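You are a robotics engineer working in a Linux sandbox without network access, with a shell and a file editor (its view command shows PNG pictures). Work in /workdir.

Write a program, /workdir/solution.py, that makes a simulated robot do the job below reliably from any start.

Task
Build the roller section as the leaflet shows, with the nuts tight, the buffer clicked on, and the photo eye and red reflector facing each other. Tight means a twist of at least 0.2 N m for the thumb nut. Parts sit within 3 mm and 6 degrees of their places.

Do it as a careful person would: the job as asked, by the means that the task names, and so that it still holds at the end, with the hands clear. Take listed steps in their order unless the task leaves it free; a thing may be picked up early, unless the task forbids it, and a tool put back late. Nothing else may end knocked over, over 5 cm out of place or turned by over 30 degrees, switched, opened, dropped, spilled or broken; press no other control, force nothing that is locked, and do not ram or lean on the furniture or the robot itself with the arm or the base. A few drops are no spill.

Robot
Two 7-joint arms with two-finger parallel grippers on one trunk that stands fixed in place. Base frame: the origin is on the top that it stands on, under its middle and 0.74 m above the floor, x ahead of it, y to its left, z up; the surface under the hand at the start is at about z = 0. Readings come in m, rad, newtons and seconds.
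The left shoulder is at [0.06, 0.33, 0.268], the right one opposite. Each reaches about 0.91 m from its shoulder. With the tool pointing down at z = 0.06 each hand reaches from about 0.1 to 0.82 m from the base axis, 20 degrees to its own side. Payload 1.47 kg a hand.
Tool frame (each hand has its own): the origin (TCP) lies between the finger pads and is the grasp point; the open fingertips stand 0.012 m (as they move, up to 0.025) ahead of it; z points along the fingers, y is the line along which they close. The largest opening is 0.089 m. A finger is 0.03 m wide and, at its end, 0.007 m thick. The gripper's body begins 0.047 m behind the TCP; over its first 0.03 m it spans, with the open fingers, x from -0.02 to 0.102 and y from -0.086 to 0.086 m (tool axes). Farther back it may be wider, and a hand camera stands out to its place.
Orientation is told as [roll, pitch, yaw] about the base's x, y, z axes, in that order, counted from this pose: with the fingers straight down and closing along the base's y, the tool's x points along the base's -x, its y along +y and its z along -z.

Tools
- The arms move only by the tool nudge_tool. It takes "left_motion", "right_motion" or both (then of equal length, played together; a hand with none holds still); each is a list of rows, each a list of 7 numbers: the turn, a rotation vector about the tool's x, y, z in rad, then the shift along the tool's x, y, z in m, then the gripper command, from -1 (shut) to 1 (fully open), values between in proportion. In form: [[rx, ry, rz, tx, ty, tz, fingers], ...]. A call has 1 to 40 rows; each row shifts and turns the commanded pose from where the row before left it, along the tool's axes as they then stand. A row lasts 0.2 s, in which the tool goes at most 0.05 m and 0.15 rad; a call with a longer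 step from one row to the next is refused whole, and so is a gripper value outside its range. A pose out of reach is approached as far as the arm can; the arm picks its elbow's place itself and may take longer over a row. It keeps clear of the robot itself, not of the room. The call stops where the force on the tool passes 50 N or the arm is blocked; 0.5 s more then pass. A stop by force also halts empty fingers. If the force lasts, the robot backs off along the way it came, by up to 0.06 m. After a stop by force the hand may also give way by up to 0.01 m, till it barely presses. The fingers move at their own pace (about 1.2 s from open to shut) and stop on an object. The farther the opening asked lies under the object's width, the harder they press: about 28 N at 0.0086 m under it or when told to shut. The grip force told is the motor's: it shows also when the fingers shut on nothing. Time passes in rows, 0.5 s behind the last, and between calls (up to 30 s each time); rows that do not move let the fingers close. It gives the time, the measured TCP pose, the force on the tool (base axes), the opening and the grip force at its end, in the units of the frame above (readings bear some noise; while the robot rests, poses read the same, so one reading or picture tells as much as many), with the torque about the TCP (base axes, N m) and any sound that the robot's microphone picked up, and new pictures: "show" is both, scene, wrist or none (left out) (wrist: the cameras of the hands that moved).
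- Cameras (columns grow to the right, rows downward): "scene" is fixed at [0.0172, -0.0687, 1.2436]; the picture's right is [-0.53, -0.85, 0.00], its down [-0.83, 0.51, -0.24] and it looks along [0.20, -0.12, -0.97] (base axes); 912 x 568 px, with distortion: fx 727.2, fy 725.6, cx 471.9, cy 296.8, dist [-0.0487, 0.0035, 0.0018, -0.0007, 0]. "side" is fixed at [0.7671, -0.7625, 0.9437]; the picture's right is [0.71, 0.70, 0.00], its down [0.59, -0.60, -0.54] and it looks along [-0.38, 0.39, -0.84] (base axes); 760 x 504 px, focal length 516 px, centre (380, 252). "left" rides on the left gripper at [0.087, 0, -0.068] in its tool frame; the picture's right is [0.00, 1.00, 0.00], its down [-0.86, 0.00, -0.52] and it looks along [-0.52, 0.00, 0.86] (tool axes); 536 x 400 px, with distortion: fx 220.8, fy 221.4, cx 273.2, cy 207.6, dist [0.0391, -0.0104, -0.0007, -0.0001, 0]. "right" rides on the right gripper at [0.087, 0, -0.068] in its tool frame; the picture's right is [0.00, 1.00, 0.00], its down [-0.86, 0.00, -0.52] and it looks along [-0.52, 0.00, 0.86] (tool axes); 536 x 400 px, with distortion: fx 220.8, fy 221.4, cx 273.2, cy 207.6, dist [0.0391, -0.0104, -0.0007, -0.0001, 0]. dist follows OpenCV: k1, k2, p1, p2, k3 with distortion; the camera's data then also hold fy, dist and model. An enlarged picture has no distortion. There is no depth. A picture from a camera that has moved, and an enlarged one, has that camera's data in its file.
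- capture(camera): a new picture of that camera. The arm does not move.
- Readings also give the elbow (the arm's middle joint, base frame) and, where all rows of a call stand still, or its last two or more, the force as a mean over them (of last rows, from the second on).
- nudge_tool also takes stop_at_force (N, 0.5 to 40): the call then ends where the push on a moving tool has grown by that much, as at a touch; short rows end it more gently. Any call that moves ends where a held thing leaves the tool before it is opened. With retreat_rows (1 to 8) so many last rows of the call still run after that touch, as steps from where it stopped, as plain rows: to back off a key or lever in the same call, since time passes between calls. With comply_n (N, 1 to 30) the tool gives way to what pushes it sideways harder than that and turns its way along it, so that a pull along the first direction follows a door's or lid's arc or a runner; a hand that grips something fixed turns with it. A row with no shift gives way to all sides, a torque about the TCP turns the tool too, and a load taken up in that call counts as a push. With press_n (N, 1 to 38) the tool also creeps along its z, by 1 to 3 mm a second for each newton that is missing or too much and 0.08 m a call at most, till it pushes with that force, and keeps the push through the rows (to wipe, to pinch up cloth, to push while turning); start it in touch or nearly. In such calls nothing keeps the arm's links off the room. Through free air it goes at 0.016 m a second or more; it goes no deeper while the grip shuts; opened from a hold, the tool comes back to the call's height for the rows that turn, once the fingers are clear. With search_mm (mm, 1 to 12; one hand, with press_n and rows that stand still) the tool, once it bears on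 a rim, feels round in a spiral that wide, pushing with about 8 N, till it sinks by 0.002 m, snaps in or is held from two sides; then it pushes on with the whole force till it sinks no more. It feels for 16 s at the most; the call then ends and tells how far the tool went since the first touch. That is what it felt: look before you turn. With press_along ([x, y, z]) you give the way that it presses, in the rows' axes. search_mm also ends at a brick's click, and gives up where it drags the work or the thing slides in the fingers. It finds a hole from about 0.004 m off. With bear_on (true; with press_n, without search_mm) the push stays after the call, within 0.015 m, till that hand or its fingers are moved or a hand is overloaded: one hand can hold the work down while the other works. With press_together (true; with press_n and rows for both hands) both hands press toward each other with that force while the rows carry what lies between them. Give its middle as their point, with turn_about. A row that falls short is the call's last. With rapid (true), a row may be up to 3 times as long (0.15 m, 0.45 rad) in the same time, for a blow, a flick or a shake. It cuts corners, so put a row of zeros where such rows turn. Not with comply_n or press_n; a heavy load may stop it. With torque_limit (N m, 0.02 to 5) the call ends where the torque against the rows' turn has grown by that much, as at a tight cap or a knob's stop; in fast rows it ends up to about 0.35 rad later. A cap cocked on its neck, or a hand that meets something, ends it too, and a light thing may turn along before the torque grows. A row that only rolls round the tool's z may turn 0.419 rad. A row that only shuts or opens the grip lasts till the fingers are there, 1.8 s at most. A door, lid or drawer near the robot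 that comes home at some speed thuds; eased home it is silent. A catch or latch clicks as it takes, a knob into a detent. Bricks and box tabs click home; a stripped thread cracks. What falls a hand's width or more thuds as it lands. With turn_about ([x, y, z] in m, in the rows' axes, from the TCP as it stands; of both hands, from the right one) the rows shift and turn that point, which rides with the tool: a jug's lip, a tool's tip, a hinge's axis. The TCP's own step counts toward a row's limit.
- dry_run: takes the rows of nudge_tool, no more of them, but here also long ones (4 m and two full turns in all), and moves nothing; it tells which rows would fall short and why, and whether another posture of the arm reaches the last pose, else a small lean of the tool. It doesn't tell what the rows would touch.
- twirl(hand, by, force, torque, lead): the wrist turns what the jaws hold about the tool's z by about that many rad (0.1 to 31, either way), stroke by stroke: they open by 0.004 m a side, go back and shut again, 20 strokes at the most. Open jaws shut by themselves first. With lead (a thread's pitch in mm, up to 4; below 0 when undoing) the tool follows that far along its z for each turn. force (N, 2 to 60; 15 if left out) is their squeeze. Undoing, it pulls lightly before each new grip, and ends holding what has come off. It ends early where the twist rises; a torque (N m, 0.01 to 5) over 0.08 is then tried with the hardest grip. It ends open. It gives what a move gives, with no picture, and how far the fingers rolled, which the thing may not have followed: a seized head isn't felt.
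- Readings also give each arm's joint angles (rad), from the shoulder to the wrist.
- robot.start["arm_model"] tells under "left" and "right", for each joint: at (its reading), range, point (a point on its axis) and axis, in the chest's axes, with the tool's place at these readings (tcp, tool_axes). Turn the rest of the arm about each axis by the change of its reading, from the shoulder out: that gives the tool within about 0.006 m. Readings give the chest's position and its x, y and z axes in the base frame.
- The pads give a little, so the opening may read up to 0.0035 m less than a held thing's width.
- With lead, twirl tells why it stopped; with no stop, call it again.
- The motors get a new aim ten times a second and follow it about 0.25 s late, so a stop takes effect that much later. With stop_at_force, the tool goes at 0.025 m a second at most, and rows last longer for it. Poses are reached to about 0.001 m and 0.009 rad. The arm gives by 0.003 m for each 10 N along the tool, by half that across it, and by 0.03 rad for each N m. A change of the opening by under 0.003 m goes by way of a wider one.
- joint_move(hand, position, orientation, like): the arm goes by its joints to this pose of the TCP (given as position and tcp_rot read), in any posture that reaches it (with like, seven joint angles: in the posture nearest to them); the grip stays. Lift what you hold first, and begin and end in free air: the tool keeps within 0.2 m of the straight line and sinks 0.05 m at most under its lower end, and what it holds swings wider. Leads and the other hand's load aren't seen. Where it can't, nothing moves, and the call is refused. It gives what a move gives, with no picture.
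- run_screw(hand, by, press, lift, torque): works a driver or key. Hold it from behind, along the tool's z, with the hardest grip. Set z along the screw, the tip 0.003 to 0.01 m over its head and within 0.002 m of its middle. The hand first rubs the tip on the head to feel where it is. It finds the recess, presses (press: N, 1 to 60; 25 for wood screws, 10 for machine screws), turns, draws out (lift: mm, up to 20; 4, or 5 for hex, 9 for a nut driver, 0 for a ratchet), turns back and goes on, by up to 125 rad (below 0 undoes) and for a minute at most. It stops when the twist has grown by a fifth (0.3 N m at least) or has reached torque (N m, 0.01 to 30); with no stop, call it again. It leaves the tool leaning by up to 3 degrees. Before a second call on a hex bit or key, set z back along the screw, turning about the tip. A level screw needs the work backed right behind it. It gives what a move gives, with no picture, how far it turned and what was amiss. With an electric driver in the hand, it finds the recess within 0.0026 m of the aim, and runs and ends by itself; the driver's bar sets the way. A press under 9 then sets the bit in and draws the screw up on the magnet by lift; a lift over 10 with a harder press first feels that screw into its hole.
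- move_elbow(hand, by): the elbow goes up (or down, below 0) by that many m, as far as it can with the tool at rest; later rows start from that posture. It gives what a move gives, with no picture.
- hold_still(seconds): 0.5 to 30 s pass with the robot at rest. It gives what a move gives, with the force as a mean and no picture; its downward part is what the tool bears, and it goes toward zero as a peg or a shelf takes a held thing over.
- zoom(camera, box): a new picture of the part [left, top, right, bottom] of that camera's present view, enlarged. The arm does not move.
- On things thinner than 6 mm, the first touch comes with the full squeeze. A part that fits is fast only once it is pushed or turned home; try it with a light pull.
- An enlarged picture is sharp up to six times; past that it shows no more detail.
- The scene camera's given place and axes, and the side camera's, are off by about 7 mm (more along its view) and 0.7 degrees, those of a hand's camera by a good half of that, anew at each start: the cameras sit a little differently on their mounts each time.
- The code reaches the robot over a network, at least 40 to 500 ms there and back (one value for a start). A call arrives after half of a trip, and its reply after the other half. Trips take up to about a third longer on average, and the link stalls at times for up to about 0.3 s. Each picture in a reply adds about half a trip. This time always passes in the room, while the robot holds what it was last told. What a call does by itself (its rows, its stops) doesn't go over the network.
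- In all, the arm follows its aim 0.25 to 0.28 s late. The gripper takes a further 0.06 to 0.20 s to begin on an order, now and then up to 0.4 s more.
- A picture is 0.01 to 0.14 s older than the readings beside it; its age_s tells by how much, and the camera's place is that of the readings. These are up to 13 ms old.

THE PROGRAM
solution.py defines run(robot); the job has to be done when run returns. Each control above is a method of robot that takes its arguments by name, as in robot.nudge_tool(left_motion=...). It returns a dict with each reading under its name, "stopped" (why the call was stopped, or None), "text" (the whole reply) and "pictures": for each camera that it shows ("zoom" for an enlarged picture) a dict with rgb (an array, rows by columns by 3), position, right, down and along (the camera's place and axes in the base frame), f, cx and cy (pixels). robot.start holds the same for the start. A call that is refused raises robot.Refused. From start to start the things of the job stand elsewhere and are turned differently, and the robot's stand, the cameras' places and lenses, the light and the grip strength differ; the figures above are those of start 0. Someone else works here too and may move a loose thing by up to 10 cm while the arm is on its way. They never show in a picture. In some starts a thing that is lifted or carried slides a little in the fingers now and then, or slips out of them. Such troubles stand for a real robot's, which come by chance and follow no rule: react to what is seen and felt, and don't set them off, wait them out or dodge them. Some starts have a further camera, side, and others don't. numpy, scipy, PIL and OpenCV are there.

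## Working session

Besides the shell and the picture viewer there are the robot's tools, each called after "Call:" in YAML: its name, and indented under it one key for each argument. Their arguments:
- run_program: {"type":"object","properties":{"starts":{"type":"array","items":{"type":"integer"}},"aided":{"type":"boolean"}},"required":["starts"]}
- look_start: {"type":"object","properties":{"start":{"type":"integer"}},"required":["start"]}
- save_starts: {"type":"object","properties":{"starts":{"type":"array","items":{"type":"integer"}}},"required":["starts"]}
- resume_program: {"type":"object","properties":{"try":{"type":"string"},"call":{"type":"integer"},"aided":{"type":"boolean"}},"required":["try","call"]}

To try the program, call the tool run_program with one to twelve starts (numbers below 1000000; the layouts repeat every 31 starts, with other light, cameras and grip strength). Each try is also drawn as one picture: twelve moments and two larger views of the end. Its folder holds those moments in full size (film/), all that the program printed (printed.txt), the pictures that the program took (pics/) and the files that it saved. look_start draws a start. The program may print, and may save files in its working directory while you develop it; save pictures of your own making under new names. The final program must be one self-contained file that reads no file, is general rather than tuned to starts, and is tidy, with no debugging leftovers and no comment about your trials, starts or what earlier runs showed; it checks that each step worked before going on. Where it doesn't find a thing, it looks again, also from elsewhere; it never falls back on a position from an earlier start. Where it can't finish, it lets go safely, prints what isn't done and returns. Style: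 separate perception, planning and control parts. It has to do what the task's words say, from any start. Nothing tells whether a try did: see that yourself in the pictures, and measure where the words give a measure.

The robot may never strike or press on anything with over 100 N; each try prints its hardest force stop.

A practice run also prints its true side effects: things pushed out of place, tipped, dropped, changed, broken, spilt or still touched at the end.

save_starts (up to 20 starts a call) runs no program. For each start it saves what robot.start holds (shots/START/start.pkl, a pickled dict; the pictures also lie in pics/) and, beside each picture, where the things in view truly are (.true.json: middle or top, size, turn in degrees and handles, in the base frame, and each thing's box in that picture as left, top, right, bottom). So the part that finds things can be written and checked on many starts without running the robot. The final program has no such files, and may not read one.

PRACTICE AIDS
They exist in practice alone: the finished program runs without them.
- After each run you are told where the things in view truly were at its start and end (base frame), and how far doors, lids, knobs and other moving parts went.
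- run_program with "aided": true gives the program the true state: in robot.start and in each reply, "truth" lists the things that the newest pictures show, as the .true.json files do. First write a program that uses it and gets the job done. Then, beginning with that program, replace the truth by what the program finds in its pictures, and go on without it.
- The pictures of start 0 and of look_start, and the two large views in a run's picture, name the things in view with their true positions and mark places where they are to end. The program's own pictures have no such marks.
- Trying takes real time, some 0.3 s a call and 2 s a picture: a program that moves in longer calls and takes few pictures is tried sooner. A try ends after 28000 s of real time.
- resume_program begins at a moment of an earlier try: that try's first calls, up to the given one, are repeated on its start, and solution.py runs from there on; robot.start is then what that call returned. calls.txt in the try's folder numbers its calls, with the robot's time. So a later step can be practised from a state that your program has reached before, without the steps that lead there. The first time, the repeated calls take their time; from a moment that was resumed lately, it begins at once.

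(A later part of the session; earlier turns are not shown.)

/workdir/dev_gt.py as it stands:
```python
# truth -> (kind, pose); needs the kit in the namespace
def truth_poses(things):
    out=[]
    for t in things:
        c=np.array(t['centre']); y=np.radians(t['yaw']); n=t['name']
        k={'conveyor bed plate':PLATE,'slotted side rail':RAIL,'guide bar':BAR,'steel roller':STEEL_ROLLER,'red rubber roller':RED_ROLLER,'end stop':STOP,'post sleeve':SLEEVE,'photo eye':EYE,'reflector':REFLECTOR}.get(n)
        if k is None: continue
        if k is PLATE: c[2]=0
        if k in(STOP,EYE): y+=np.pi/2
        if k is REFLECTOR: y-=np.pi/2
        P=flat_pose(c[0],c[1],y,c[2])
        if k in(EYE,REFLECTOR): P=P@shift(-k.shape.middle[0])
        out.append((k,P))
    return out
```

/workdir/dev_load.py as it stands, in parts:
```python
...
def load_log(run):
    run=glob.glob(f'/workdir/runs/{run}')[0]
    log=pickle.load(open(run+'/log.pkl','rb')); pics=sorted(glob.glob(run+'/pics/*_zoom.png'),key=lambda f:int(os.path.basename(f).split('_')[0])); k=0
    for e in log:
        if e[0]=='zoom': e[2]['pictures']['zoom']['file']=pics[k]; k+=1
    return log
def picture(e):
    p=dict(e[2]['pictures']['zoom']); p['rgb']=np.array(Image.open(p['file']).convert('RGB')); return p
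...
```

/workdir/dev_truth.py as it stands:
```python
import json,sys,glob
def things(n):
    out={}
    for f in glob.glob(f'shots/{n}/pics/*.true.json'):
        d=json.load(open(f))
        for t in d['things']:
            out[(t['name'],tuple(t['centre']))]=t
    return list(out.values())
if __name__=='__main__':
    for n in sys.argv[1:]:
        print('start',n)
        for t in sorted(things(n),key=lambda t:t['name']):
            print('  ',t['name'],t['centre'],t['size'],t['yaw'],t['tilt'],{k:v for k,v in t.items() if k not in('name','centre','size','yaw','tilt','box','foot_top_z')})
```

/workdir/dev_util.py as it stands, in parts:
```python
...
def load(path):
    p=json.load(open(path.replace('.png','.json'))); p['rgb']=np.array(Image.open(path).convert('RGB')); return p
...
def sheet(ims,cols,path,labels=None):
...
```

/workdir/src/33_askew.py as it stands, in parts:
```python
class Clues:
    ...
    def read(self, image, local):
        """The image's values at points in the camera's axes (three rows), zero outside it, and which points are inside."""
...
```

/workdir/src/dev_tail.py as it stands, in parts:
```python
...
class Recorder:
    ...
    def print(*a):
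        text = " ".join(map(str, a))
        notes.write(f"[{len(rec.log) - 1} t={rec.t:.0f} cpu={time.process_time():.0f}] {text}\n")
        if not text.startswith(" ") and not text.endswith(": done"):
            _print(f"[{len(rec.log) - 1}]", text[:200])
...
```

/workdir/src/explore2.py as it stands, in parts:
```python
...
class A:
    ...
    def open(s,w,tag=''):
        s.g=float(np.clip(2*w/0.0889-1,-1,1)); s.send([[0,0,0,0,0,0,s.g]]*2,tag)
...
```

View /workdir/runs/019_start21/film.png

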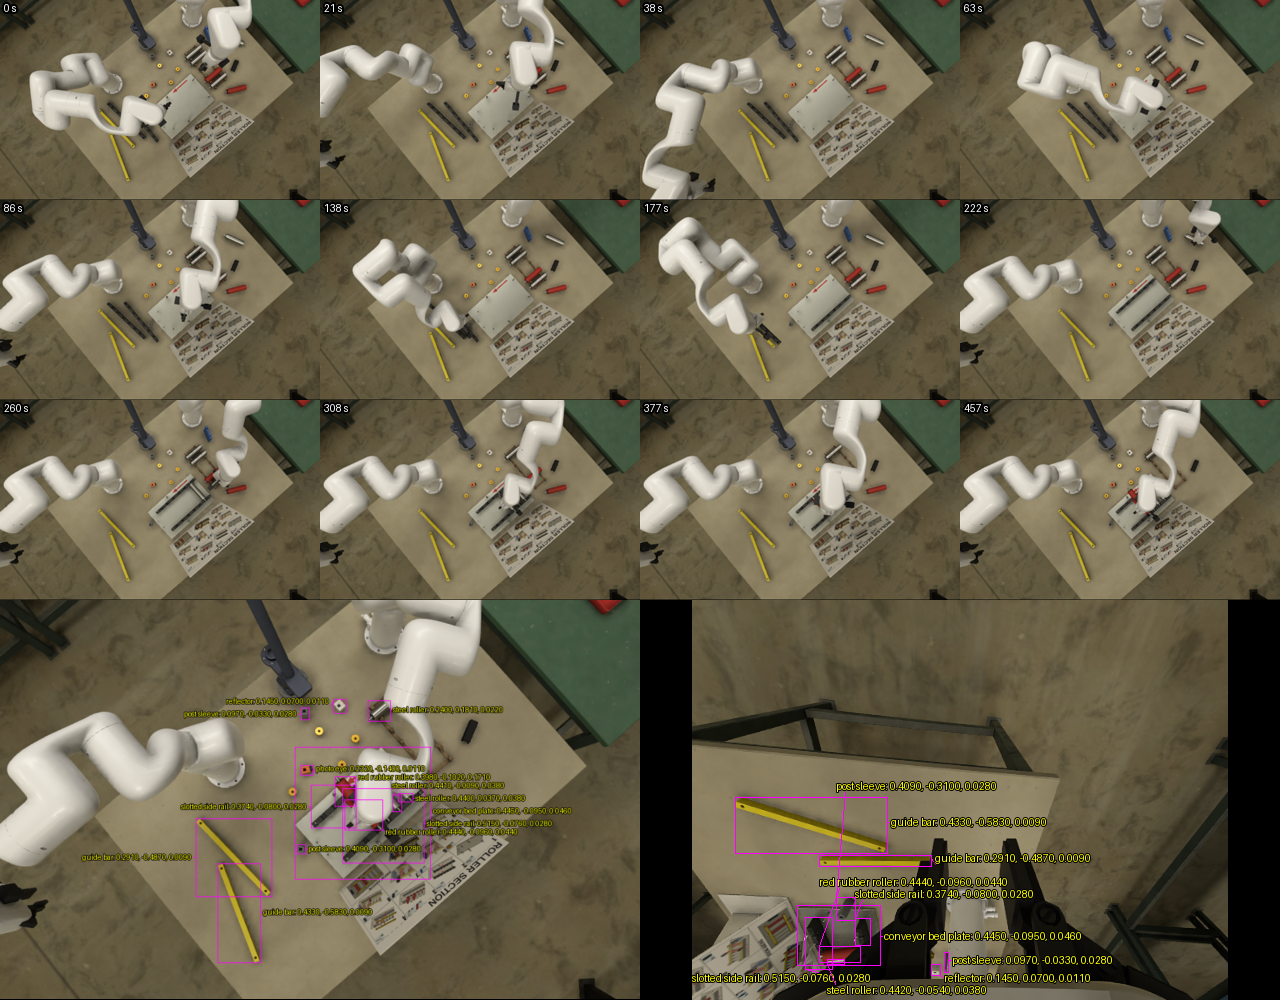

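```bash
cd /workdir && for d in runs/019_*; do echo $d $(stat -c %y $d/notes.txt | cut -c12-19) $(ls -tr $d/pics | head -1) $(stat -c %y $d/pics/$(ls -tr $d/pics | head -1) | cut -c12-19) $(ls $d/pics | wc -l); done; ./tr 019_start21 152 208 | cut -c1-250; awk '{print $3}' /tmp/watch.txt | sort -n | head -2; tail -400 /tmp/watch.txt | awk 'NR%40==0'
```

```text
runs/019_start21 05:02:40 237_zoom.png 00:00:00 130
runs/019_start22 05:06:03 250_zoom.png 00:00:00 140
runs/019_start23 06:38:33 999_zoom.png 00:00:00 764
runs/019_start24 05:34:27 659_zoom.png 00:00:00 308
runs/019_start25 05:32:33 589_zoom.png 00:00:00 282
runs/019_start26 05:34:21 679_zoom.png 00:00:00 326
runs/019_start27 05:43:17 801_zoom.png 00:00:00 404
runs/019_start28 05:31:29 633_zoom.png 00:00:00 288
152 dry_r l 15r d[82.9 -34.7 119.5] g37  every row is in reach
153 nudge l 14r d[-133.8 -143.3 0.9] g56  -> t319 [428.1 179.6 170.0] [0.002 0.000 1.573] F[-0.3 0.3 0.1] T[-0.02 0.01 0.00] o56.0
154 zoom l 
155 nudge l 4r d[-1.4 1.0 74.4] g56  -> t321 [425.2 182.4 96.7] [0.004 0.000 1.573] F[-0.1 0.0 -0.5] T[0.01 -0.01 0.01] o56.0
156 zoom l 
    # near red roller 0.93 [np.float64(1.0)] [-0.1  0.2]
157 nudge l 4r d[1.3 -1.8 29.1] g56 stop_at_force=6 -> t323 [427.6 181.8 65.9] [0.004 0.000 1.573] F[-0.2 0.8 0.3] T[0.02 0.00 -0.01] o56.0
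158 nudge l 4r d[0.6 0.6 30.3] g56 stop_at_force=6 -> t325 [426.8 179.1 35.8] [-0.002 0.001 1.578] F[-0.9 0.4 -0.4] T[0.01 0.05 0.02] o56.0
159 nudge l 2r d[0.0 0.0 0.0] g0  -> t327 [426.9 179.1 36.0] [-0.002 0.001 1.578] F[0.7 0.5 0.5] T[0.03 0.00 0.00] o31.2
160 nudge l 7r d[-2.1 -0.0 -134.0] g0  -> t329 [424.7 181.2 168.6] [-0.002 0.001 1.578] F[-0.1 0.2 -1.6] T[0.01 0.01 0.02] o31.2
    # picked red roller left final cost 2.9 lean 0 at [0.427 0.181 0.022] width 31.2
161 nudge l 14r d[178.2 149.6 -1.2] g0  -> t332 [446.7 -101.1 171.3] [0.000 0.005 -3.114] F[0.5 0.1 -1.6] T[-0.03 -0.03 0.00] o31.2
162 zoom l 
    # in hand red roller 0.87 -0.2 -1.3 -0.5
163 zoom l 
    # plate 0.62 [ 0.2 -0.1]
164 nudge l 4r d[0.5 0.7 89.3] g0  -> t335 [447.0 -100.7 82.5] [0.000 0.004 -3.114] F[0.7 -0.4 -1.3] T[-0.03 0.00 0.01] o31.2
165 nudge l 3r d[0.4 1.1 0.5] g0  -> t336 [447.4 -102.1 82.1] [0.000 0.005 -3.114] F[-0.3 0.2 -2.1] T[0.03 -0.01 -0.03] o31.2
166 nudge l 5r d[-0.1 -0.0 33.1] g0 stop_at_force=8 -> t338 [447.5 -102.1 58.5] [0.000 0.005 -3.115] F[0.0 0.4 -0.4] T[-0.02 0.02 -0.03] o31.2 STOP stopped in row 4 (left hand): the force on the tool changed by as much as was asked; the commanded pos
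167 nudge l 2r d[0.0 0.0 0.0] g0 press_n=8 search_mm=4.0 -> t356 [445.3 -100.0 51.5] [0.016 0.007 -3.120] F[7.0 -6.1 5.2] T[-0.05 -0.06 0.03] o31.8
    # seat red roller 6.5 -0.5 aside 2.9 [-2.  -1.6]
168 nudge l 2r d[0.0 0.0 0.0] g37  -> t358 [445.0 -101.4 51.9] [0.017 0.007 -3.122] F[0.7 -1.6 -0.2] T[-0.03 0.02 0.00] o36.2
169 nudge l 7r d[1.1 2.3 -118.1] g37  -> t360 [441.2 -95.4 163.1] [0.000 0.002 -3.114] F[-0.6 0.4 0.4] T[0.00 -0.01 0.04] o36.7
170 nudge l 3r d[3.9 6.5 -6.9] g37  -> t361 [445.4 -101.7 169.9] [0.012 0.002 -3.122] F[-0.2 0.5 -0.5] T[-0.01 -0.03 -0.01] o36.7
171 zoom l 
    # verify 0.28 [-1.1  1.7  3.6] -1.4
172 nudge l 6r d[0.0 0.7 -70.1] g37  -> t363 [447.1 -102.9 239.7] [0.005 0.000 -2.785] F[-0.5 0.0 -0.4] T[-0.01 -0.04 -0.02] o36.7
173 zoom l 
174 nudge l 20r d[-1.5 0.4 -0.3] g37  -> t368 [443.5 -103.8 238.7] [0.000 0.003 1.096] F[-0.4 0.4 0.5] T[-0.01 0.02 0.03] o36.7
175 zoom l 
    # plate 0.53 [0.3 0.3]
    # verify 0.21 [-1.3  0.3  2.1] 0.0
176 nudge l 6r d[-2.5 -0.4 -121.3] g37  -> t370 [444.8 -100.5 360.5] [0.002 -0.002 0.700] F[0.4 0.1 0.4] T[0.00 0.01 0.01] o36.7
177 zoom l 
178 nudge l 14r d[1.1 -0.7 0.5] g37  -> t374 [446.2 -102.2 360.5] [-0.002 -0.006 2.299] F[-0.8 0.8 0.2] T[0.03 0.00 -0.03] o36.7
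179 zoom l 
180 nudge l 14r d[-0.8 -0.2 0.5] g37  -> t377 [445.3 -101.8 360.5] [-0.002 -0.005 -2.387] F[-0.2 0.7 0.0] T[-0.04 -0.01 -0.04] o36.7
181 zoom l 
    # plate 0.63 [0.  0.4]
182 nudge l 8r d[4.8 -5.6 190.5] g37  -> t388 [445.4 -93.2 170.8] [0.000 0.002 -2.576] F[0.5 0.2 0.3] T[-0.02 0.01 -0.04] o36.7
183 zoom l 
184 nudge l 14r d[-0.2 1.3 0.8] g37  -> t392 [445.1 -95.7 168.9] [-0.002 0.002 2.309] F[0.2 -0.3 0.1] T[0.01 0.00 -0.02] o36.7
185 zoom l 
186 nudge l 14r d[-1.0 -0.0 -1.1] g37  -> t395 [445.2 -95.4 170.4] [-0.005 0.004 0.911] F[-0.6 -0.5 -0.3] T[0.00 0.02 0.01] o36.7
187 zoom l 
    # found red roller [(0.77, True, [445.0, -95.0, 44.0], [-0.03, -0.0, 1.0]), (0.92, True, [445.0, -95.0, 46.0], [0.09, -0.0, 1.0])]
    # red roller in slot 4: the red roller is not in its place
188 dry_r l 20r d[-424.9 -92.5 118.1] g37  every row is in reach
189 nudge l 28r d[-59.6 -258.0 -0.3] g56  -> t432 [589.3 232.3 170.5] [0.002 0.002 -2.026] F[-1.0 0.0 0.0] T[0.01 -0.03 -0.01] o55.7
190 zoom l 
191 nudge l 4r d[1.1 -0.8 80.9] g56  -> t433 [586.9 233.4 88.2] [-0.003 0.000 -2.025] F[-0.8 -0.5 0.1] T[-0.05 -0.04 0.00] o55.7
192 zoom l 
    # near red roller 0.07 [np.float64(1.0)] [-0.7  0. ]
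193 nudge l 6r d[0.6 2.4 -81.8] g56  -> t435 [589.9 233.5 171.1] [-0.004 0.000 -2.016] F[-0.5 0.1 0.1] T[0.03 0.03 -0.03] o55.7
194 nudge l 4r d[-0.8 -0.2 1.1] g56  -> t437 [590.6 232.8 169.8] [-0.004 0.000 -2.025] F[1.1 0.2 0.0] T[0.00 -0.01 0.03] o55.7
195 zoom l 
196 nudge l 4r d[0.1 -1.5 80.2] g56  -> t438 [589.5 233.5 90.3] [0.003 0.004 -2.023] F[-0.1 0.1 -0.2] T[-0.01 0.02 0.01] o55.7
197 nudge l 4r d[-0.1 -0.4 28.7] g56 stop_at_force=6 -> t440 [589.3 233.5 59.7] [0.000 -0.002 -2.019] F[0.2 0.6 -1.2] T[0.01 0.02 -0.02] o55.7
198 nudge l 4r d[0.1 -0.2 30.1] g56 stop_at_force=6 -> t442 [589.4 234.3 38.5] [0.000 -0.002 -2.019] F[0.5 0.6 0.3] T[-0.01 -0.03 0.03] o55.7 STOP stopped in row 4 (left hand): the force on the tool changed by as much as was asked; the commanded pose
199 nudge l 2r d[-0.7 0.1 8.9] g56 stop_at_force=16 -> t443 [588.5 233.4 29.2] [0.000 -0.002 -2.019] F[0.0 -0.9 0.1] T[-0.02 0.00 0.00] o55.7
200 nudge l 2r d[0.0 0.0 0.0] g0  -> t445 [588.8 233.3 29.6] [-0.002 -0.002 -2.021] F[-0.5 1.1 0.3] T[0.00 0.01 -0.08] o34.0
201 nudge l 7r d[-0.1 0.6 -140.4] g0  -> t447 [589.3 230.9 168.8] [-0.002 0.000 -2.019] F[-0.5 -0.2 -1.7] T[0.06 -0.04 0.00] o34.0
    # picked red roller left final cost 2.9 lean 0 at [0.589 0.234 0.016] width 34.0
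202 nudge l 12r d[-314.1 187.8 -1.3] g0  -> t450 [445.4 -99.9 170.4] [0.003 -0.002 -3.117] F[-0.8 0.2 -1.1] T[0.04 -0.08 0.00] o34.0
203 zoom l 
    # in hand red roller 0.31 14.6 -11.6 -18.0
204 zoom l 
    # plate 0.53 [-0.6 -0.5]
205 nudge l 5r d[-25.8 1.8 102.7] g0  -> t452 [439.4 -106.3 87.4] [0.014 0.332 -3.119] F[5.2 0.7 24.4] T[0.18 0.07 -0.35] o31.5
206 nudge l 3r d[-15.7 -4.6 18.0] g0  -> t453 [437.2 -107.0 86.0] [0.009 0.342 -3.118] F[-2.3 3.2 2.3] T[0.09 0.04 -0.09] o31.5 STOP stopped in row 3 (left hand): the force on the tool passed its limit at 52 N (the readings are from after the stop); 
    # red roller in slot 4: the left arm did not get where it should (stopped in row 3 (left hand): the force on the tool passed its limit at 52 N (the readings are from after the stop); the commanded pose is now the measured one)
207 nudge l 6r d[36.2 -4.7 -76.3] g0  -> t455 [446.6 -101.2 169.9] [0.014 0.346 -3.112] F[0.1 0.8 -1.2] T[0.01 -0.03 0.00] o31.5
208 nudge l 5r d[-1.0 0.2 -0.3] g0  -> t457 [445.9 -101.1 169.6] [0.000 0.003 -3.114] F[-0.1 -0.6 -1.4] T[0.02 -0.07 -0.01] o31.5
    # Giving up: there is no room to lay the red roller down. Not done: red roller in slot 4, steel roller in slot 5, red roller in slot 6, guide bar 1, guide bar 2, thumb nut 1, thumb nut 2, thumb nut 3, thumb nut 4, end stop, buffer, post sleeve 1,
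    # The hand could not be put away: there is no room to lay the red roller down
    # end; done 5 t 457 cpu 120 MB 367
2073
2084
05:41:27 avail 3217 load 0.20
05:48:08 avail 3402 load 0.05
05:54:49 avail 3408 load 0.06
06:01:31 avail 3413 load 0.07
06:08:12 avail 3415 load 0.03
06:14:54 avail 3422 load 0.50
06:21:35 avail 3445 load 0.14
06:28:16 avail 3440 load 0.30
06:34:57 avail 3429 load 0.17
06:41:38 avail 3632 load 0.16
```

```bash
cd /workdir && cat dev_load.py; ls runs/019_start21/pics | sed -n 1,12p; cat runs/019_start21/calls.txt | sed -n 160,172p | cut -c1-200
```

```text
import glob,pickle,time,sys
for f in sorted(glob.glob('/workdir/src/[0-9]*.py')): exec(compile(open(f).read(),f,'exec'))
exec(open('/workdir/dev_gt.py').read())
from dev_util import sheet
import dev_truth
np.set_printoptions(precision=2,suppress=True,linewidth=200)
def tool_of(r,h): return pose_of(r[h+'_position'],Rotation.from_euler('xyz',r[h+'_tcp_rot']).as_matrix())@FINGERS_DOWN
def load_views(run):
    cams={h:Camera() for h in HANDS}; V=[]
    for h,r,p,t in pickle.load(open(f'/workdir/runs/{run}/log.pkl','rb')):
        V.append(View(p,cams[h],tool_of(r,h),r[h+'_opening'])); V[-1].hand=h; V[-1].tag=t
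    return cams,V
def drawn(v,things,k=1):
    im=cv2.resize(v.rgb,None,fx=k,fy=k,interpolation=cv2.INTER_CUBIC)
    for t in things:
        o=Outline(v,t.kind.shape,t.pose,[b for b in things if b is not t],most=600)
        if len(o.points):
            for p in o.project(t.pose)[0]: cv2.circle(im,tuple(np.round((p+0.5)*k-0.5).astype(int)),1 if k>1 else 0,(255,0,255),-1)
    return im

def symmetries(k): return [f@s for f in ([np.eye(4),FLIP] if k.flips else [np.eye(4)]) for s in spins(k.spin)]
def err(t,G):
    c=[(gap(t.pose@s,g)[0]+0.01*gap(t.pose@s,g)[1],gap(t.pose@s,g)) for k,g in G if k is t.kind for s in symmetries(t.kind)]
    return '' if not c else '%.1f/%.0f'%(min(c)[1][0]*1000,np.degrees(min(c)[1][1]))
from PIL import Image
import os,json
def load_log(run):
    run=glob.glob(f'/workdir/runs/{run}')[0]
    log=pickle.load(open(run+'/log.pkl','rb')); pics=sorted(glob.glob(run+'/pics/*_zoom.png'),key=lambda f:int(os.path.basename(f).split('_')[0])); k=0
    for e in log:
        if e[0]=='zoom': e[2]['pictures']['zoom']['file']=pics[k]; k+=1
    return log
def picture(e):
    p=dict(e[2]['pictures']['zoom']); p['rgb']=np.array(Image.open(p['file']).convert('RGB')); return p
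def views_of(run,first=0,last=10**9,calibrated=False):
    log=load_log(run); cams={h:Camera() for h in HANDS}; V=[]
    if calibrated:
        for h,c in load_scene(run)[1].items(): cams[h]=c
    for i,e in enumerate(log):
        if 'left_position' in e[2]: r=e[2]
        if e[0]=='zoom' and first<=i<=last:
            h=e[1]['camera']; v=View(picture(e),cams[h],tool_of(r,h),r[h+'_opening']); v.hand=h; v.n=i; v.truth=e[2].get('truth'); V.append(v)
    return cams,V
KINDS={k.name:k for k in (*PARTS,RACK,PLATE,LEAFLET)}
def load_scene(run):
    T,lo,hi,C=pickle.load(open(glob.glob(f'/workdir/runs/{run}')[0]+'/scene.pkl','rb'))
    T=[Thing(KINDS[n],p,s) for n,p,s in T]
    sc=Scene.__new__(Scene); sc.plate=T[0]; sc.built=[]; sc.table=Map(lo,hi); sc.leaflet=next((t for t in T if t.kind is LEAFLET),None)
    sc.loose=[t for t in T if t.kind not in(PLATE,LEAFLET)]
    return sc,{h:Camera(*c) for h,c in C.items()}
class Diverged(BaseException): pass
class Replay:
    """Plays a log back to the program."""
    class Refused(Exception): pass
    def __init__(s,run,until=10**9):
        s.log=load_log(run); s.i=0; s.until=until; s.start=dict(s.log[0][2])
        for p in s.start['pictures'].values(): p['rgb']=np.zeros((400,536,3),np.uint8)
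    def __getattr__(s,name):
        def call(**kw):
            s.i+=1
            if s.i>=min(len(s.log),s.until) or s.log[s.i][0]!=name: raise Diverged(s.i,name)
            e=s.log[s.i]
            return dict(e[2],pictures={'zoom':picture(e)}) if name=='zoom' else e[2]
        return call
000_left.json
000_left.png
000_right.json
000_right.png
000_scene.json
000_scene.png
000_side.json
000_side.png
005_zoom.json
005_zoom.png
007_zoom.json
007_zoom.png
160 328.7 s nudge_tool
161 332.2 s nudge_tool
162 332.2 s zoom
163 332.6 s zoom
164 335.2 s nudge_tool
165 336.4 s nudge_tool
166 338.2 s nudge_tool
167 355.8 s nudge_tool
168 357.9 s nudge_tool
169 359.8 s nudge_tool
170 361.0 s nudge_tool
171 361.1 s zoom
172 363.0 s nudge_tool
```

```bash
cd /workdir && cat > /tmp/show.py <<'E'
import sys
exec(open('/workdir/dev_load.py').read())
run=sys.argv[1]; ns=[int(a) for a in sys.argv[2].split(',')]
log=load_log(run)
ims=[picture(log[n])['rgb'] for n in ns]
sheet(ims,int(sys.argv[3]) if len(sys.argv)>3 else 3,'/tmp/s.png',[str(n) for n in ns])
if len(sys.argv)>4:
    for n in ns:
        print(n,[(t.get('name'),np.round(t.get('centre',t.get('middle')),4).tolist(),t.get('yaw'),t.get('tilt')) for t in log[n][2].get('truth') or [] if sys.argv[4] in t.get('name')])
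E
cp /tmp/show.py dev_show.py; ./py dev_show.py 019_start21 162,163,171,183,190,192,195,203,204 3 red; python3 - <<'E'
import pickle
log=pickle.load(open('/workdir/runs/019_start21/log.pkl','rb'))
print(log[190][2]['truth'][:2]); print(log[167][2]['text'][:700])
E
```

```text
162 [('red rubber roller', [0.589, 0.233, 0.016], 64.0, 0), ('red rubber roller', [0.444, -0.101, 0.157], 2.0, 9)]
163 [('red rubber roller', [0.589, 0.233, 0.016], 64.0, 0), ('red rubber roller', [0.444, -0.101, 0.157], 2.0, 9)]
171 [('red rubber roller', [0.589, 0.233, 0.016], 64.0, 0), ('red rubber roller', [0.444, -0.095, 0.045], 6.0, 39)]
183 [('red rubber roller', [0.589, 0.233, 0.016], 64.0, 0), ('red rubber roller', [0.444, -0.095, 0.045], 6.0, 39)]
190 [('red rubber roller', [0.589, 0.233, 0.016], 64.0, 0), ('red rubber roller', [0.444, -0.095, 0.045], 6.0, 39)]
192 [('red rubber roller', [0.556, 0.194, 0.016], 64.0, 9), ('red rubber roller', [0.444, -0.095, 0.045], 6.0, 39)]
195 [('red rubber roller', [0.556, 0.194, 0.016], 64.0, 9), ('red rubber roller', [0.444, -0.095, 0.045], 6.0, 39)]
203 [('red rubber roller', [0.395, -0.096, 0.156], -5.0, 9), ('red rubber roller', [0.444, -0.095, 0.045], 6.0, 39)]
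204 [('red rubber roller', [0.395, -0.096, 0.156], -5.0, 9), ('red rubber roller', [0.444, -0.095, 0.045], 6.0, 39)]
[{'name': 'conveyor bed plate', 'centre': [0.445, -0.095, 0.046], 'size': [0.363, 0.224, 0.091], 'yaw': -88.0, 'tilt': 0, 'foot_top_z': [0.0, 0.091]}, {'name': 'slotted side rail', 'centre': [0.515, -0.076, 0.028], 'size': [0.316, 0.016, 0.036], 'yaw': 91.0, 'tilt': 0, 'foot_top_z': [0.01, 0.046]}]
t: 355.8
left_position: [0.4453, -0.1, 0.0515]
left_tcp_rot: [0.016, 0.007, -3.12]
left_ft_force: [7.0, -6.1, 5.2]
left_mean force: [-0.02, 0.17, 6.18]
left_torque: [-0.05, -0.06, 0.03]
left_opening: 0.0318
left_grasp_force: 22.7
left_joint angles: [0.485, 0.611, 0.401, 1.787, -0.314, 0.791, 1.061]
left_elbow: [0.2306, 0.2157, 0.4799]
right_position: [0.1051, -0.827, 0.3594]
right_tcp_rot: [-0.002, -0.002, 1.66]
right_ft_force: [-0.7, 0.2, 0.7]
right_mean force: [0.02, -0.06, -0.06]
right_torque: [0.03, -0.01, -0.01]
right_opening: 0.0315
right_grasp_force: 0.2
right_joint angles: [-0.422, 0.188, -1.183, 1.564, 0.176, 1.51, -0.129]
right_elbow: [0.1094, -0.4048, 0.5521]
left joints allow a t
```

View /tmp/s.png

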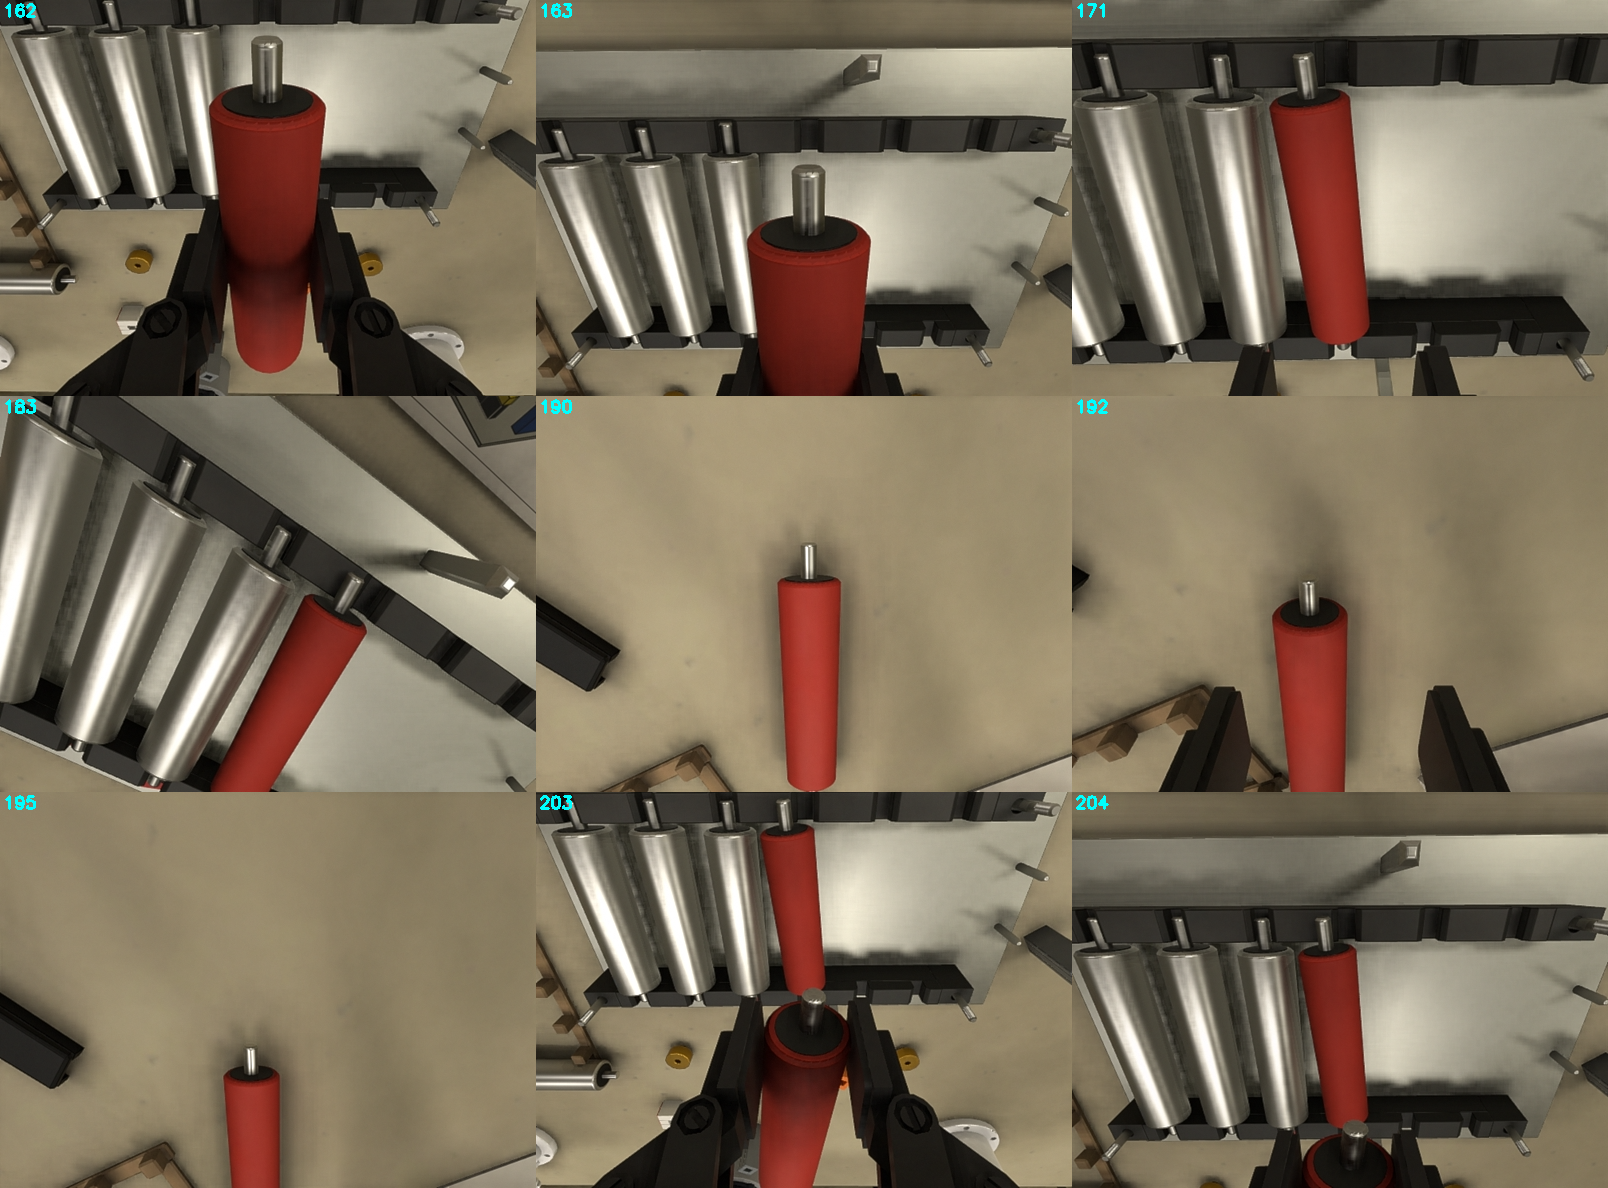

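```bash
cd /workdir && cut -c1-200 runs/019_start22/notes.txt | sed -n 1,80p; python3 - <<'E'
import pickle
log=pickle.load(open('/workdir/runs/019_start21/log.pkl','rb'))
print(log[167][2]['text'][700:1500])
E
```

```text
[0 t=0 cpu=2]  env {'OPENBLAS_NUM_THREADS': '1', 'OMP_NUM_THREADS': '1'}
[43 t=93 cpu=36] stock lacking: ['roller rack'] weak: [('leaflet', 0.43)]
[49 t=136 cpu=38]   near side rail 0.86 [np.float64(0.78)] [-0.   0.2]
[53 t=145 cpu=38]  picked side rail right final cost 0.9 lean 0 at [ 0.366 -0.445  0.018] width 16.1
[54 t=148 cpu=38] side rail 1: the side rail has slipped out of the fingers
[61 t=158 cpu=39]   plate 0.78 [0.5 0.4]
[61 t=158 cpu=40] a post sleeve is no longer where it was
[67 t=181 cpu=64]   found side rail [(0.78, True, [482.0, -258.0, 29.0], [0.0, -0.48, 0.88]), (0.77, True, [481.0, -258.0, 30.0], [0.0, 0.48, 0.88])]
[73 t=202 cpu=64]   plate 0.77 [ 0.1 -0.5]
[79 t=223 cpu=85]   found post sleeve [(0.81, False, [227.0, -127.0, 28.0], [0.0, 0.0, 1.0]), (0.9, False, [227.0, -127.0, 28.0], [0.0, -0.0, 1.0])]
[84 t=244 cpu=92]   near side rail 0.87 [np.float64(0.77)] [0.1 0.3]
[89 t=253 cpu=92]  picked side rail right detour cost 0.9 lean 28 at [ 0.481 -0.258  0.03 ] width 16.0
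[91 t=256 cpu=92]   in hand side rail 0.58 -0.9 0.2 -0.2
[101 t=275 cpu=93]   plate 0.81 [0.4 0.5]
[109 t=303 cpu=116]   found side rail [(0.84, False, [342.0, -440.0, 18.0], [-0.0, -0.0, 1.0]), (0.84, False, [341.0, -440.0, 18.0], [0.0, 0.0, 1.0])]
[114 t=322 cpu=118]   near side rail 0.87 [np.float64(0.79)] [-0.2  0. ]
[119 t=331 cpu=118]  picked side rail right final cost 0.9 lean 0 at [ 0.341 -0.439  0.018] width 15.8
[121 t=335 cpu=119]   in hand side rail 0.61 -0.0 -0.3 -0.1
[122 t=335 cpu=119]   plate 0.84 [0.1 1. ]
[130 t=345 cpu=119]   in hand side rail 0.63 -0.0 -0.2 -0.2
[131 t=345 cpu=119]   plate 0.86 [-0.  -0.7]
[134 t=352 cpu=120]   seat side rail -0.3 -0.3 aside 0.9 [ 0.8 -0.1] 
[137 t=356 cpu=120]   verify 0.9 [-0.9 -0.2  0.6] -0.1
[137 t=356 cpu=120] side rail 1: done
[142 t=363 cpu=121]   near side rail 0.85 [np.float64(0.78)] [0.  0.1]
[149 t=375 cpu=121]  picked side rail right final cost 0.9 lean 0 at [ 0.401 -0.49   0.018] width 15.7
[151 t=378 cpu=122]   in hand side rail 0.65 -0.2 -0.0 -0.2
[152 t=378 cpu=122]   plate 0.73 [-0.5 -0.9]
[156 t=402 cpu=122]   seat side rail 27.1 26.5 aside 4.2 [3.6 0.9] 
[158 t=420 cpu=122]   seat side rail 26.4 25.9 aside 5.5 [4.1 1.7] 
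[160 t=431 cpu=122]   seat side rail 26.1 -1.2 aside 21.1 [6.8 4.1] 
[162 t=433 cpu=122]   in hand side rail 0.63 1.5 -1.3 -8.7
[163 t=433 cpu=123]   plate 0.71 [-0.2 -0.1]
[167 t=457 cpu=123]   seat side rail 25.4 -2.7 aside 18.7 [6.3 3.2] 
[169 t=459 cpu=123]   in hand side rail 0.57 3.3 -1.6 -8.3
[170 t=459 cpu=123]   plate 0.71 [-0.2  0.2]
[174 t=483 cpu=123]   seat side rail 24.6 24.3 aside 6.8 [8.2 5. ] 
[176 t=485 cpu=124]   in hand side rail 0.56 4.8 1.0 -11.5
[177 t=485 cpu=124]   plate 0.71 [ 0.  -0.7]
[182 t=509 cpu=124]   seat side rail 26.3 25.2 aside 5.7 [15.6  0.4] 
[184 t=527 cpu=124]   seat side rail 25.3 25.5 aside 7.5 [15.   0.9] 
[186 t=530 cpu=124]   in hand side rail 0.51 0.3 0.5 -9.6
[187 t=530 cpu=124]   plate 0.69 [ 0.  -0.7]
[193 t=542 cpu=124]   seat side rail 34.7 27.0 aside 5.6 [20.6  0.3] 
[195 t=554 cpu=124]   seat side rail 27.2 24.9 aside 14.0 [19.7 -3.2] 
[197 t=556 cpu=125]   in hand side rail 0.53 1.1 1.5 -7.5
[198 t=556 cpu=125]   plate 0.71 [-0.5 -0. ]
[203 t=570 cpu=125]   seat side rail 45.9 26.9 aside 7.1 [15.6  2.5] 
[205 t=572 cpu=125]   in hand side rail 0.52 1.6 0.8 -3.0
[206 t=572 cpu=126]   plate 0.71 [-0.9  0.4]
[210 t=587 cpu=126]   seat side rail 53.2 36.0 aside 4.7 [22.9 -1.7] 
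[212 t=592 cpu=126]   seat side rail 34.5 27.6 aside 7.9 [16.   0.3] 
[214 t=594 cpu=126]   in hand side rail 0.52 1.6 0.7 -0.2
[215 t=594 cpu=126]   plate 0.71 [ 0.1 -0. ]
[220 t=606 cpu=126]   seat side rail 55.0 35.0 aside 9.2 [19.4  1.6] 
[221 t=608 cpu=126] side rail 2: the side rail does not go into its place
[221 t=608 cpu=127] Giving up: there is no room to lay the side rail down. Not done: side rail 2, steel roller in slot 1, steel roller in slot 2, steel roller in slot 3, red roller in slot 4, steel ro
[221 t=608 cpu=128] The hand could not be put away: there is no room to lay the side rail down
[221 t=608 cpu=128] end; done 1 t 608 cpu 128 MB 316
urn about the tool's z of: [4.538, -2.793]
the left tool went since the first touch: [-0.0023, 0.0022, -0.0007]
chest position: [-0.0001, -0.0001, 0.268]
chest axes: [[1.0, 0.0, 0.0001], [0.0, 1.0, 0.0], [-0.0001, 0.0, 1.0]]
```

```bash
cd /workdir && for k in "steel roller" "red roller" "side rail" "guide bar" "thumb nut" "end stop" "buffer" "post sleeve" "photo eye" "reflector"; do echo "== $k"; cat runs/019_start2[14-8]/notes.txt runs/019_start23/notes.txt | grep "seat $k" | sed "s/.*seat $k //; s/ \[.*//; s/ aside /,a/; s/ /→/" | head -48 | tr '\n' ' '; echo; done
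```

```text
== steel roller
0.8→0.8,a1.2 0.1→0.1,a1.3 1.6→1.6,a1.2 0.0→0.0,a0.7 -0.1→-0.1,a1.2 0.2→0.2,a1.9 0.2→0.2,a2.1 -0.1→-0.1,a2.1 -0.3→-0.3,a2.5 0.2→0.2,a1.4 0.0→0.0,a1.0 0.0→0.0,a1.4 -0.1→-0.1,a2.8 0.1→0.1,a0.8 0.1→0.1,a1.4 0.1→0.1,a1.0 0.1→0.1,a0.4 0.1→0.1,a1.0 0.1→0.1,a0.6 0.2→0.2,a1.3 -0.1→-0.1,a1.1 0.0→0.0,a1.3 -0.3→-0.3,a2.0 0.0→0.0,a2.0 0.3→0.3,a0.9 0.2→0.2,a1.9 0.2→0.2,a2.0 
== red roller
6.5→-0.5,a2.9 0.0→0.0,a0.4 0.0→0.0,a1.1 0.2→0.2,a0.5 0.3→0.3,a1.4 0.0→0.0,a0.3 0.3→0.3,a1.5 -0.1→-0.1,a0.3 7.0→-0.4,a3.6 0.3→0.3,a0.2 -0.1→-0.1,a2.2 0.0→0.0,a1.4 -0.1→-0.1,a1.2 
== side rail
0.0→0.0,a1.4 0.0→0.0,a0.6 -0.2→-0.2,a1.8 41.7→0.1,a1.4 48.1→-1.5,a8.2 62.8→-1.7,a0.7 58.3→-0.2,a2.7 42.7→-0.3,a1.0 -0.1→-0.1,a1.3 0.1→0.1,a1.2 -0.2→-0.2,a1.0 52.0→-0.3,a0.8 42.2→0.0,a1.8 0.6→0.6,a0.8 0.1→0.1,a0.8 
== guide bar
5.2→-1.2,a1.8 15.6→0.0,a1.0 16.0→-0.2,a1.7 0.0→0.0,a0.9 16.1→-0.2,a0.9 15.1→-0.4,a0.6 -0.2→-0.2,a0.9 15.5→0.1,a0.4 15.9→-0.2,a1.8 16.0→-0.1,a1.6 0.0→0.0,a0.8 6.4→0.1,a1.2 
== thumb nut
-0.2→-0.2,a1.4 -0.2→-0.2,a0.3 -0.1→-0.1,a0.5 -0.8→-0.8,a0.7 -0.6→-0.6,a0.8 -0.3→-0.3,a0.2 -0.4→-0.4,a1.2 -0.1→-0.1,a1.1 0.3→0.3,a0.3 4.1→-0.5,a0.6 0.1→0.1,a0.1 2.4→-0.3,a0.6 -0.5→-0.5,a0.4 -0.9→-0.9,a0.6 0.1→0.1,a0.4 0.1→0.1,a0.8 -0.7→-0.7,a0.5 0.0→0.0,a0.3 -0.3→-0.3,a0.1 0.0→0.0,a0.7 3.8→-0.4,a1.6 -0.1→-0.1,a0.8 -0.4→-0.4,a0.1 -0.3→-0.3,a0.2 
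== end stop
-0.1→-0.1,a1.2 0.2→0.2,a0.8 -0.1→-0.1,a0.3 0.0→0.0,a0.2 0.1→0.1,a0.7 0.0→0.0,a0.7 
== buffer
-0.3→-0.3,a1.4 -0.6→-0.6,a0.5 0.2→0.2,a1.1 0.1→0.1,a1.7 -0.3→-0.3,a1.0 0.2→0.2,a1.9 0.4→0.4,a0.4 0.0→0.0,a1.3 0.1→0.1,a2.5 -0.1→-0.1,a0.9 -0.1→-0.1,a2.2 -0.2→-0.2,a3.4 -0.2→-0.2,a3.7 -0.3→-0.3,a4.8 -0.3→-0.3,a5.8 -0.4→-0.4,a1.2 -0.3→-0.3,a1.1 -0.1→-0.1,a2.1 10.7→-0.1,a1.6 -0.8→-0.8,a3.4 -1.1→-1.1,a5.2 -1.3→-1.3,a4.3 -1.3→-1.3,a5.9 -1.2→-1.2,a7.0 -1.4→-1.4,a1.8 -1.5→-1.5,a2.9 -1.4→-1.4,a3.9 1.1→1.1,a1.4 0.9→0.9,a2.5 0.4→0.4,a3.6 -0.5→-0.5,a2.7 -0.7→-0.7,a3.9 -0.6→-0.6,a5.4 -0.5→-0.5,a1.7 -0.7→-0.7,a3.1 -0.7→-0.7,a4.1 -1.0→-1.0,a3.9 -0.8→-0.8,a5.0 -0.9→-0.9,a6.0 -0.8→-0.8,a1.3 -0.8→-0.8,a0.4 -0.9→-0.9,a0.8 1.4→1.4,a2.3 0.6→0.6,a3.3 -0.1→-0.1,a4.7 -0.1→-0.1,a1.3 -0.2→-0.2,a2.3 -0.1→-0.1,a3.4 
== post sleeve
-0.3→-0.3,a0.5 -0.2→-0.2,a0.5 -0.1→-0.1,a1.5 -0.3→-0.3,a1.4 0.0→0.0,a0.3 -0.1→-0.1,a0.8 0.2→0.2,a0.3 0.1→0.1,a0.2 -0.2→-0.2,a0.5 0.2→0.2,a1.3 
== photo eye
0.1→0.1,a1.3 0.1→0.1,a1.0 -0.2→-0.2,a0.8 0.0→0.0,a0.4 0.0→0.0,a0.5 
== reflector
19.1→0.5,a1.6 0.1→0.1,a0.7 0.1→0.1,a0.8 -0.1→-0.1,a1.1 0.0→0.0,a0.6 
```

```bash
cd /workdir && ./tr 019_start22 138 172 | cut -c1-230; ./py dev_show.py 019_start22 151,152,162,163,169,176 3 rail
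```

```text
138 dry_r r 15r d[-162.4 -201.2 205.7] g32  every row is in reach
139 nudge r 14r d[-295.9 92.8 -2.4] g32  -> t361 [399.8 -488.2 252.4] [0.000 0.003 -3.108] F[0.4 0.8 0.5] T[-0.02 0.01 0.01] o32.3
140 zoom r 
141 nudge r 6r d[0.6 1.9 160.4] g32  -> t363 [403.5 -494.7 92.8] [0.000 0.003 -3.108] F[0.5 1.1 -1.0] T[0.01 0.00 0.04] o32.3
142 zoom r 
    # near side rail 0.85 [np.float64(0.78)] [0.  0.1]
143 nudge r 4r d[-2.8 -4.8 28.8] g32 stop_at_force=6 -> t365 [399.0 -486.9 64.3] [0.000 0.001 -3.108] F[0.0 0.3 0.5] T[0.01 -0.02 0.02] o32.3
144 nudge r 3r d[1.5 3.1 0.3] g32  -> t366 [401.2 -488.5 63.7] [0.000 0.003 -3.108] F[-0.9 -0.2 -0.7] T[-0.03 -0.03 0.01] o32.3
145 nudge r 3r d[-0.7 1.4 -0.3] g32  -> t368 [400.6 -489.8 64.1] [0.007 -0.004 -3.115] F[-1.2 -0.2 -0.3] T[0.01 -0.03 -0.04] o32.3
146 nudge r 3r d[-0.0 0.2 0.1] g32  -> t369 [400.7 -490.1 63.9] [0.000 0.002 -3.115] F[0.1 -1.1 0.6] T[0.00 -0.03 0.06] o32.3
147 nudge r 5r d[-0.1 -0.1 31.9] g32 stop_at_force=6 -> t371 [401.2 -490.6 32.3] [-0.002 0.002 -3.108] F[0.8 1.3 0.3] T[-0.01 -0.02 -0.01] o32.3
148 nudge r 2r d[0.0 0.0 0.0] g0  -> t372 [401.2 -490.6 32.3] [-0.002 0.002 -3.108] F[-0.1 0.0 0.6] T[0.00 -0.14 0.01] o15.7
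149 nudge r 9r d[-0.6 -0.7 -217.7] g0  -> t375 [400.6 -488.0 250.1] [-0.002 0.003 -3.108] F[-0.2 -0.7 -2.4] T[0.01 -0.04 0.00] o15.7
    # picked side rail right final cost 0.9 lean 0 at [ 0.401 -0.49   0.018] width 15.7
150 nudge r 14r d[173.4 -233.4 0.5] g0  -> t378 [373.1 -200.9 248.5] [-0.003 0.000 -1.560] F[-0.3 0.1 -1.1] T[0.08 -0.01 0.00] o15.7
151 zoom r 
    # in hand side rail 0.65 -0.2 -0.0 -0.2
152 zoom r 
    # plate 0.73 [-0.5 -0.9]
153 nudge r 5r d[0.5 0.5 133.2] g0  -> t381 [373.4 -202.8 118.1] [-0.002 0.003 -1.552] F[-1.1 0.1 -1.3] T[0.04 0.00 -0.02] o15.7
154 nudge r 3r d[2.5 0.1 2.8] g0  -> t382 [373.1 -199.9 115.1] [-0.003 0.006 -1.560] F[-0.5 -0.4 -2.2] T[0.06 -0.02 -0.01] o15.7
155 nudge r 9r d[-0.3 0.1 75.8] g0 stop_at_force=8 -> t385 [372.8 -200.2 69.4] [0.000 -0.009 -1.560] F[0.2 0.2 -1.7] T[0.05 0.00 0.01] o15.7 STOP stopped in row 6 (right hand): the force on the tool changed by as much as was asked
156 nudge r 2r d[0.0 0.0 0.0] g0 press_n=8 search_mm=4.0 -> t402 [374.2 -196.8 68.8] [0.000 0.005 -1.552] F[-2.1 1.1 6.4] T[0.09 0.10 0.08] o15.7
    # seat side rail 27.1 26.5 aside 4.2 [3.6 0.9]
157 nudge r 4r d[-0.1 0.0 29.5] g0 stop_at_force=8 -> t403 [375.0 -197.0 68.7] [0.004 0.005 -1.552] F[0.4 -0.6 0.1] T[0.03 0.00 0.01] o15.7 STOP stopped in row 1 (right hand): the force on the tool changed by as much as was asked;
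158 nudge r 2r d[0.0 0.0 0.0] g0 press_n=8 search_mm=4.0 -> t420 [374.9 -196.2 68.2] [0.002 0.002 -1.548] F[-0.3 -0.4 8.1] T[-0.10 0.05 0.18] o15.7
    # seat side rail 26.4 25.9 aside 5.5 [4.1 1.7]
159 nudge r 4r d[-0.1 -0.1 28.9] g0 stop_at_force=8 -> t421 [373.8 -196.8 68.4] [0.002 0.002 -1.550] F[-0.3 -0.2 1.4] T[0.44 0.09 0.09] o15.7 STOP stopped in row 1 (right hand): the force on the tool changed by as much as was aske
160 nudge r 2r d[0.0 0.0 0.0] g0 press_n=8 search_mm=4.0 -> t431 [376.9 -195.0 41.1] [0.004 0.153 -1.475] F[1.1 0.5 -1.5] T[0.06 0.02 -0.02] o15.7 STOP stopped in row 2 (right hand): it sank and bears again, or is held from two si
    # seat side rail 26.1 -1.2 aside 21.1 [6.8 4.1]
161 nudge r 9r d[26.5 -3.0 -207.3] g0  -> t433 [373.8 -201.7 249.1] [0.005 0.155 -1.475] F[-0.4 0.9 -1.3] T[0.07 0.06 0.02] o15.7
162 zoom r 
    # in hand side rail 0.63 1.5 -1.3 -8.7
163 zoom r 
    # plate 0.71 [-0.2 -0.1]
164 nudge r 5r d[-21.6 -1.0 132.1] g0  -> t435 [372.9 -201.8 115.4] [0.000 0.150 -1.557] F[0.5 -0.4 -1.7] T[0.08 0.00 -0.05] o15.7
165 nudge r 3r d[-1.0 0.3 0.0] g0  -> t436 [373.6 -202.2 115.4] [0.000 0.150 -1.557] F[0.7 0.3 -1.8] T[0.06 0.02 -0.02] o15.7
166 nudge r 9r d[-11.5 -0.0 75.3] g0 stop_at_force=8 -> t439 [373.8 -202.5 67.6] [0.005 0.145 -1.557] F[-0.4 -0.7 0.9] T[-0.43 0.02 -0.09] o15.7 STOP stopped in row 7 (right hand): the force on the tool changed by as much as was a
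167 nudge r 2r d[0.0 0.0 0.0] g0 press_n=8 search_mm=4.0 -> t457 [376.1 -197.3 39.5] [-0.002 0.307 -1.487] F[-0.1 -0.5 0.9] T[-0.32 -0.01 -0.13] o15.7 STOP stopped in row 2 (right hand): it sank and bears again, or is held from tw
    # seat side rail 25.4 -2.7 aside 18.7 [6.3 3.2]
168 nudge r 9r d[60.5 -3.2 -201.6] g0  -> t459 [375.6 -202.6 247.4] [-0.002 0.311 -1.487] F[-1.3 -0.6 -2.0] T[0.04 0.03 -0.02] o15.7
169 zoom r 
    # in hand side rail 0.57 3.3 -1.6 -8.3
170 zoom r 
    # plate 0.71 [-0.2  0.2]
171 nudge r 5r d[-40.0 -2.3 126.4] g0  -> t461 [371.2 -198.8 116.6] [0.000 0.302 -1.558] F[0.3 0.4 -1.8] T[0.04 0.01 0.03] o15.7
172 nudge r 3r d[-4.4 1.8 0.5] g0  -> t462 [373.2 -203.2 114.5] [0.000 0.302 -1.558] F[0.4 -0.1 -1.6] T[0.06 -0.01 0.03] o15.7
151 [('slotted side rail', [0.513, -0.198, 0.028], 91.0, 0), ('slotted side rail', [0.373, -0.248, 0.234], 90.0, 0)]
152 [('slotted side rail', [0.513, -0.198, 0.028], 91.0, 0), ('slotted side rail', [0.374, -0.248, 0.235], 91.0, 0)]
162 [('slotted side rail', [0.513, -0.198, 0.028], 91.0, 0), ('slotted side rail', [0.378, -0.245, 0.236], 95.0, 0)]
163 [('slotted side rail', [0.513, -0.198, 0.028], 91.0, 0), ('slotted side rail', [0.378, -0.245, 0.236], 95.0, 0)]
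169 [('slotted side rail', [0.513, -0.198, 0.028], 91.0, 0), ('slotted side rail', [0.379, -0.242, 0.236], 95.0, 0)]
176 [('slotted side rail', [0.513, -0.198, 0.028], 91.0, 0), ('slotted side rail', [0.374, -0.239, 0.246], 92.0, 14)]
```

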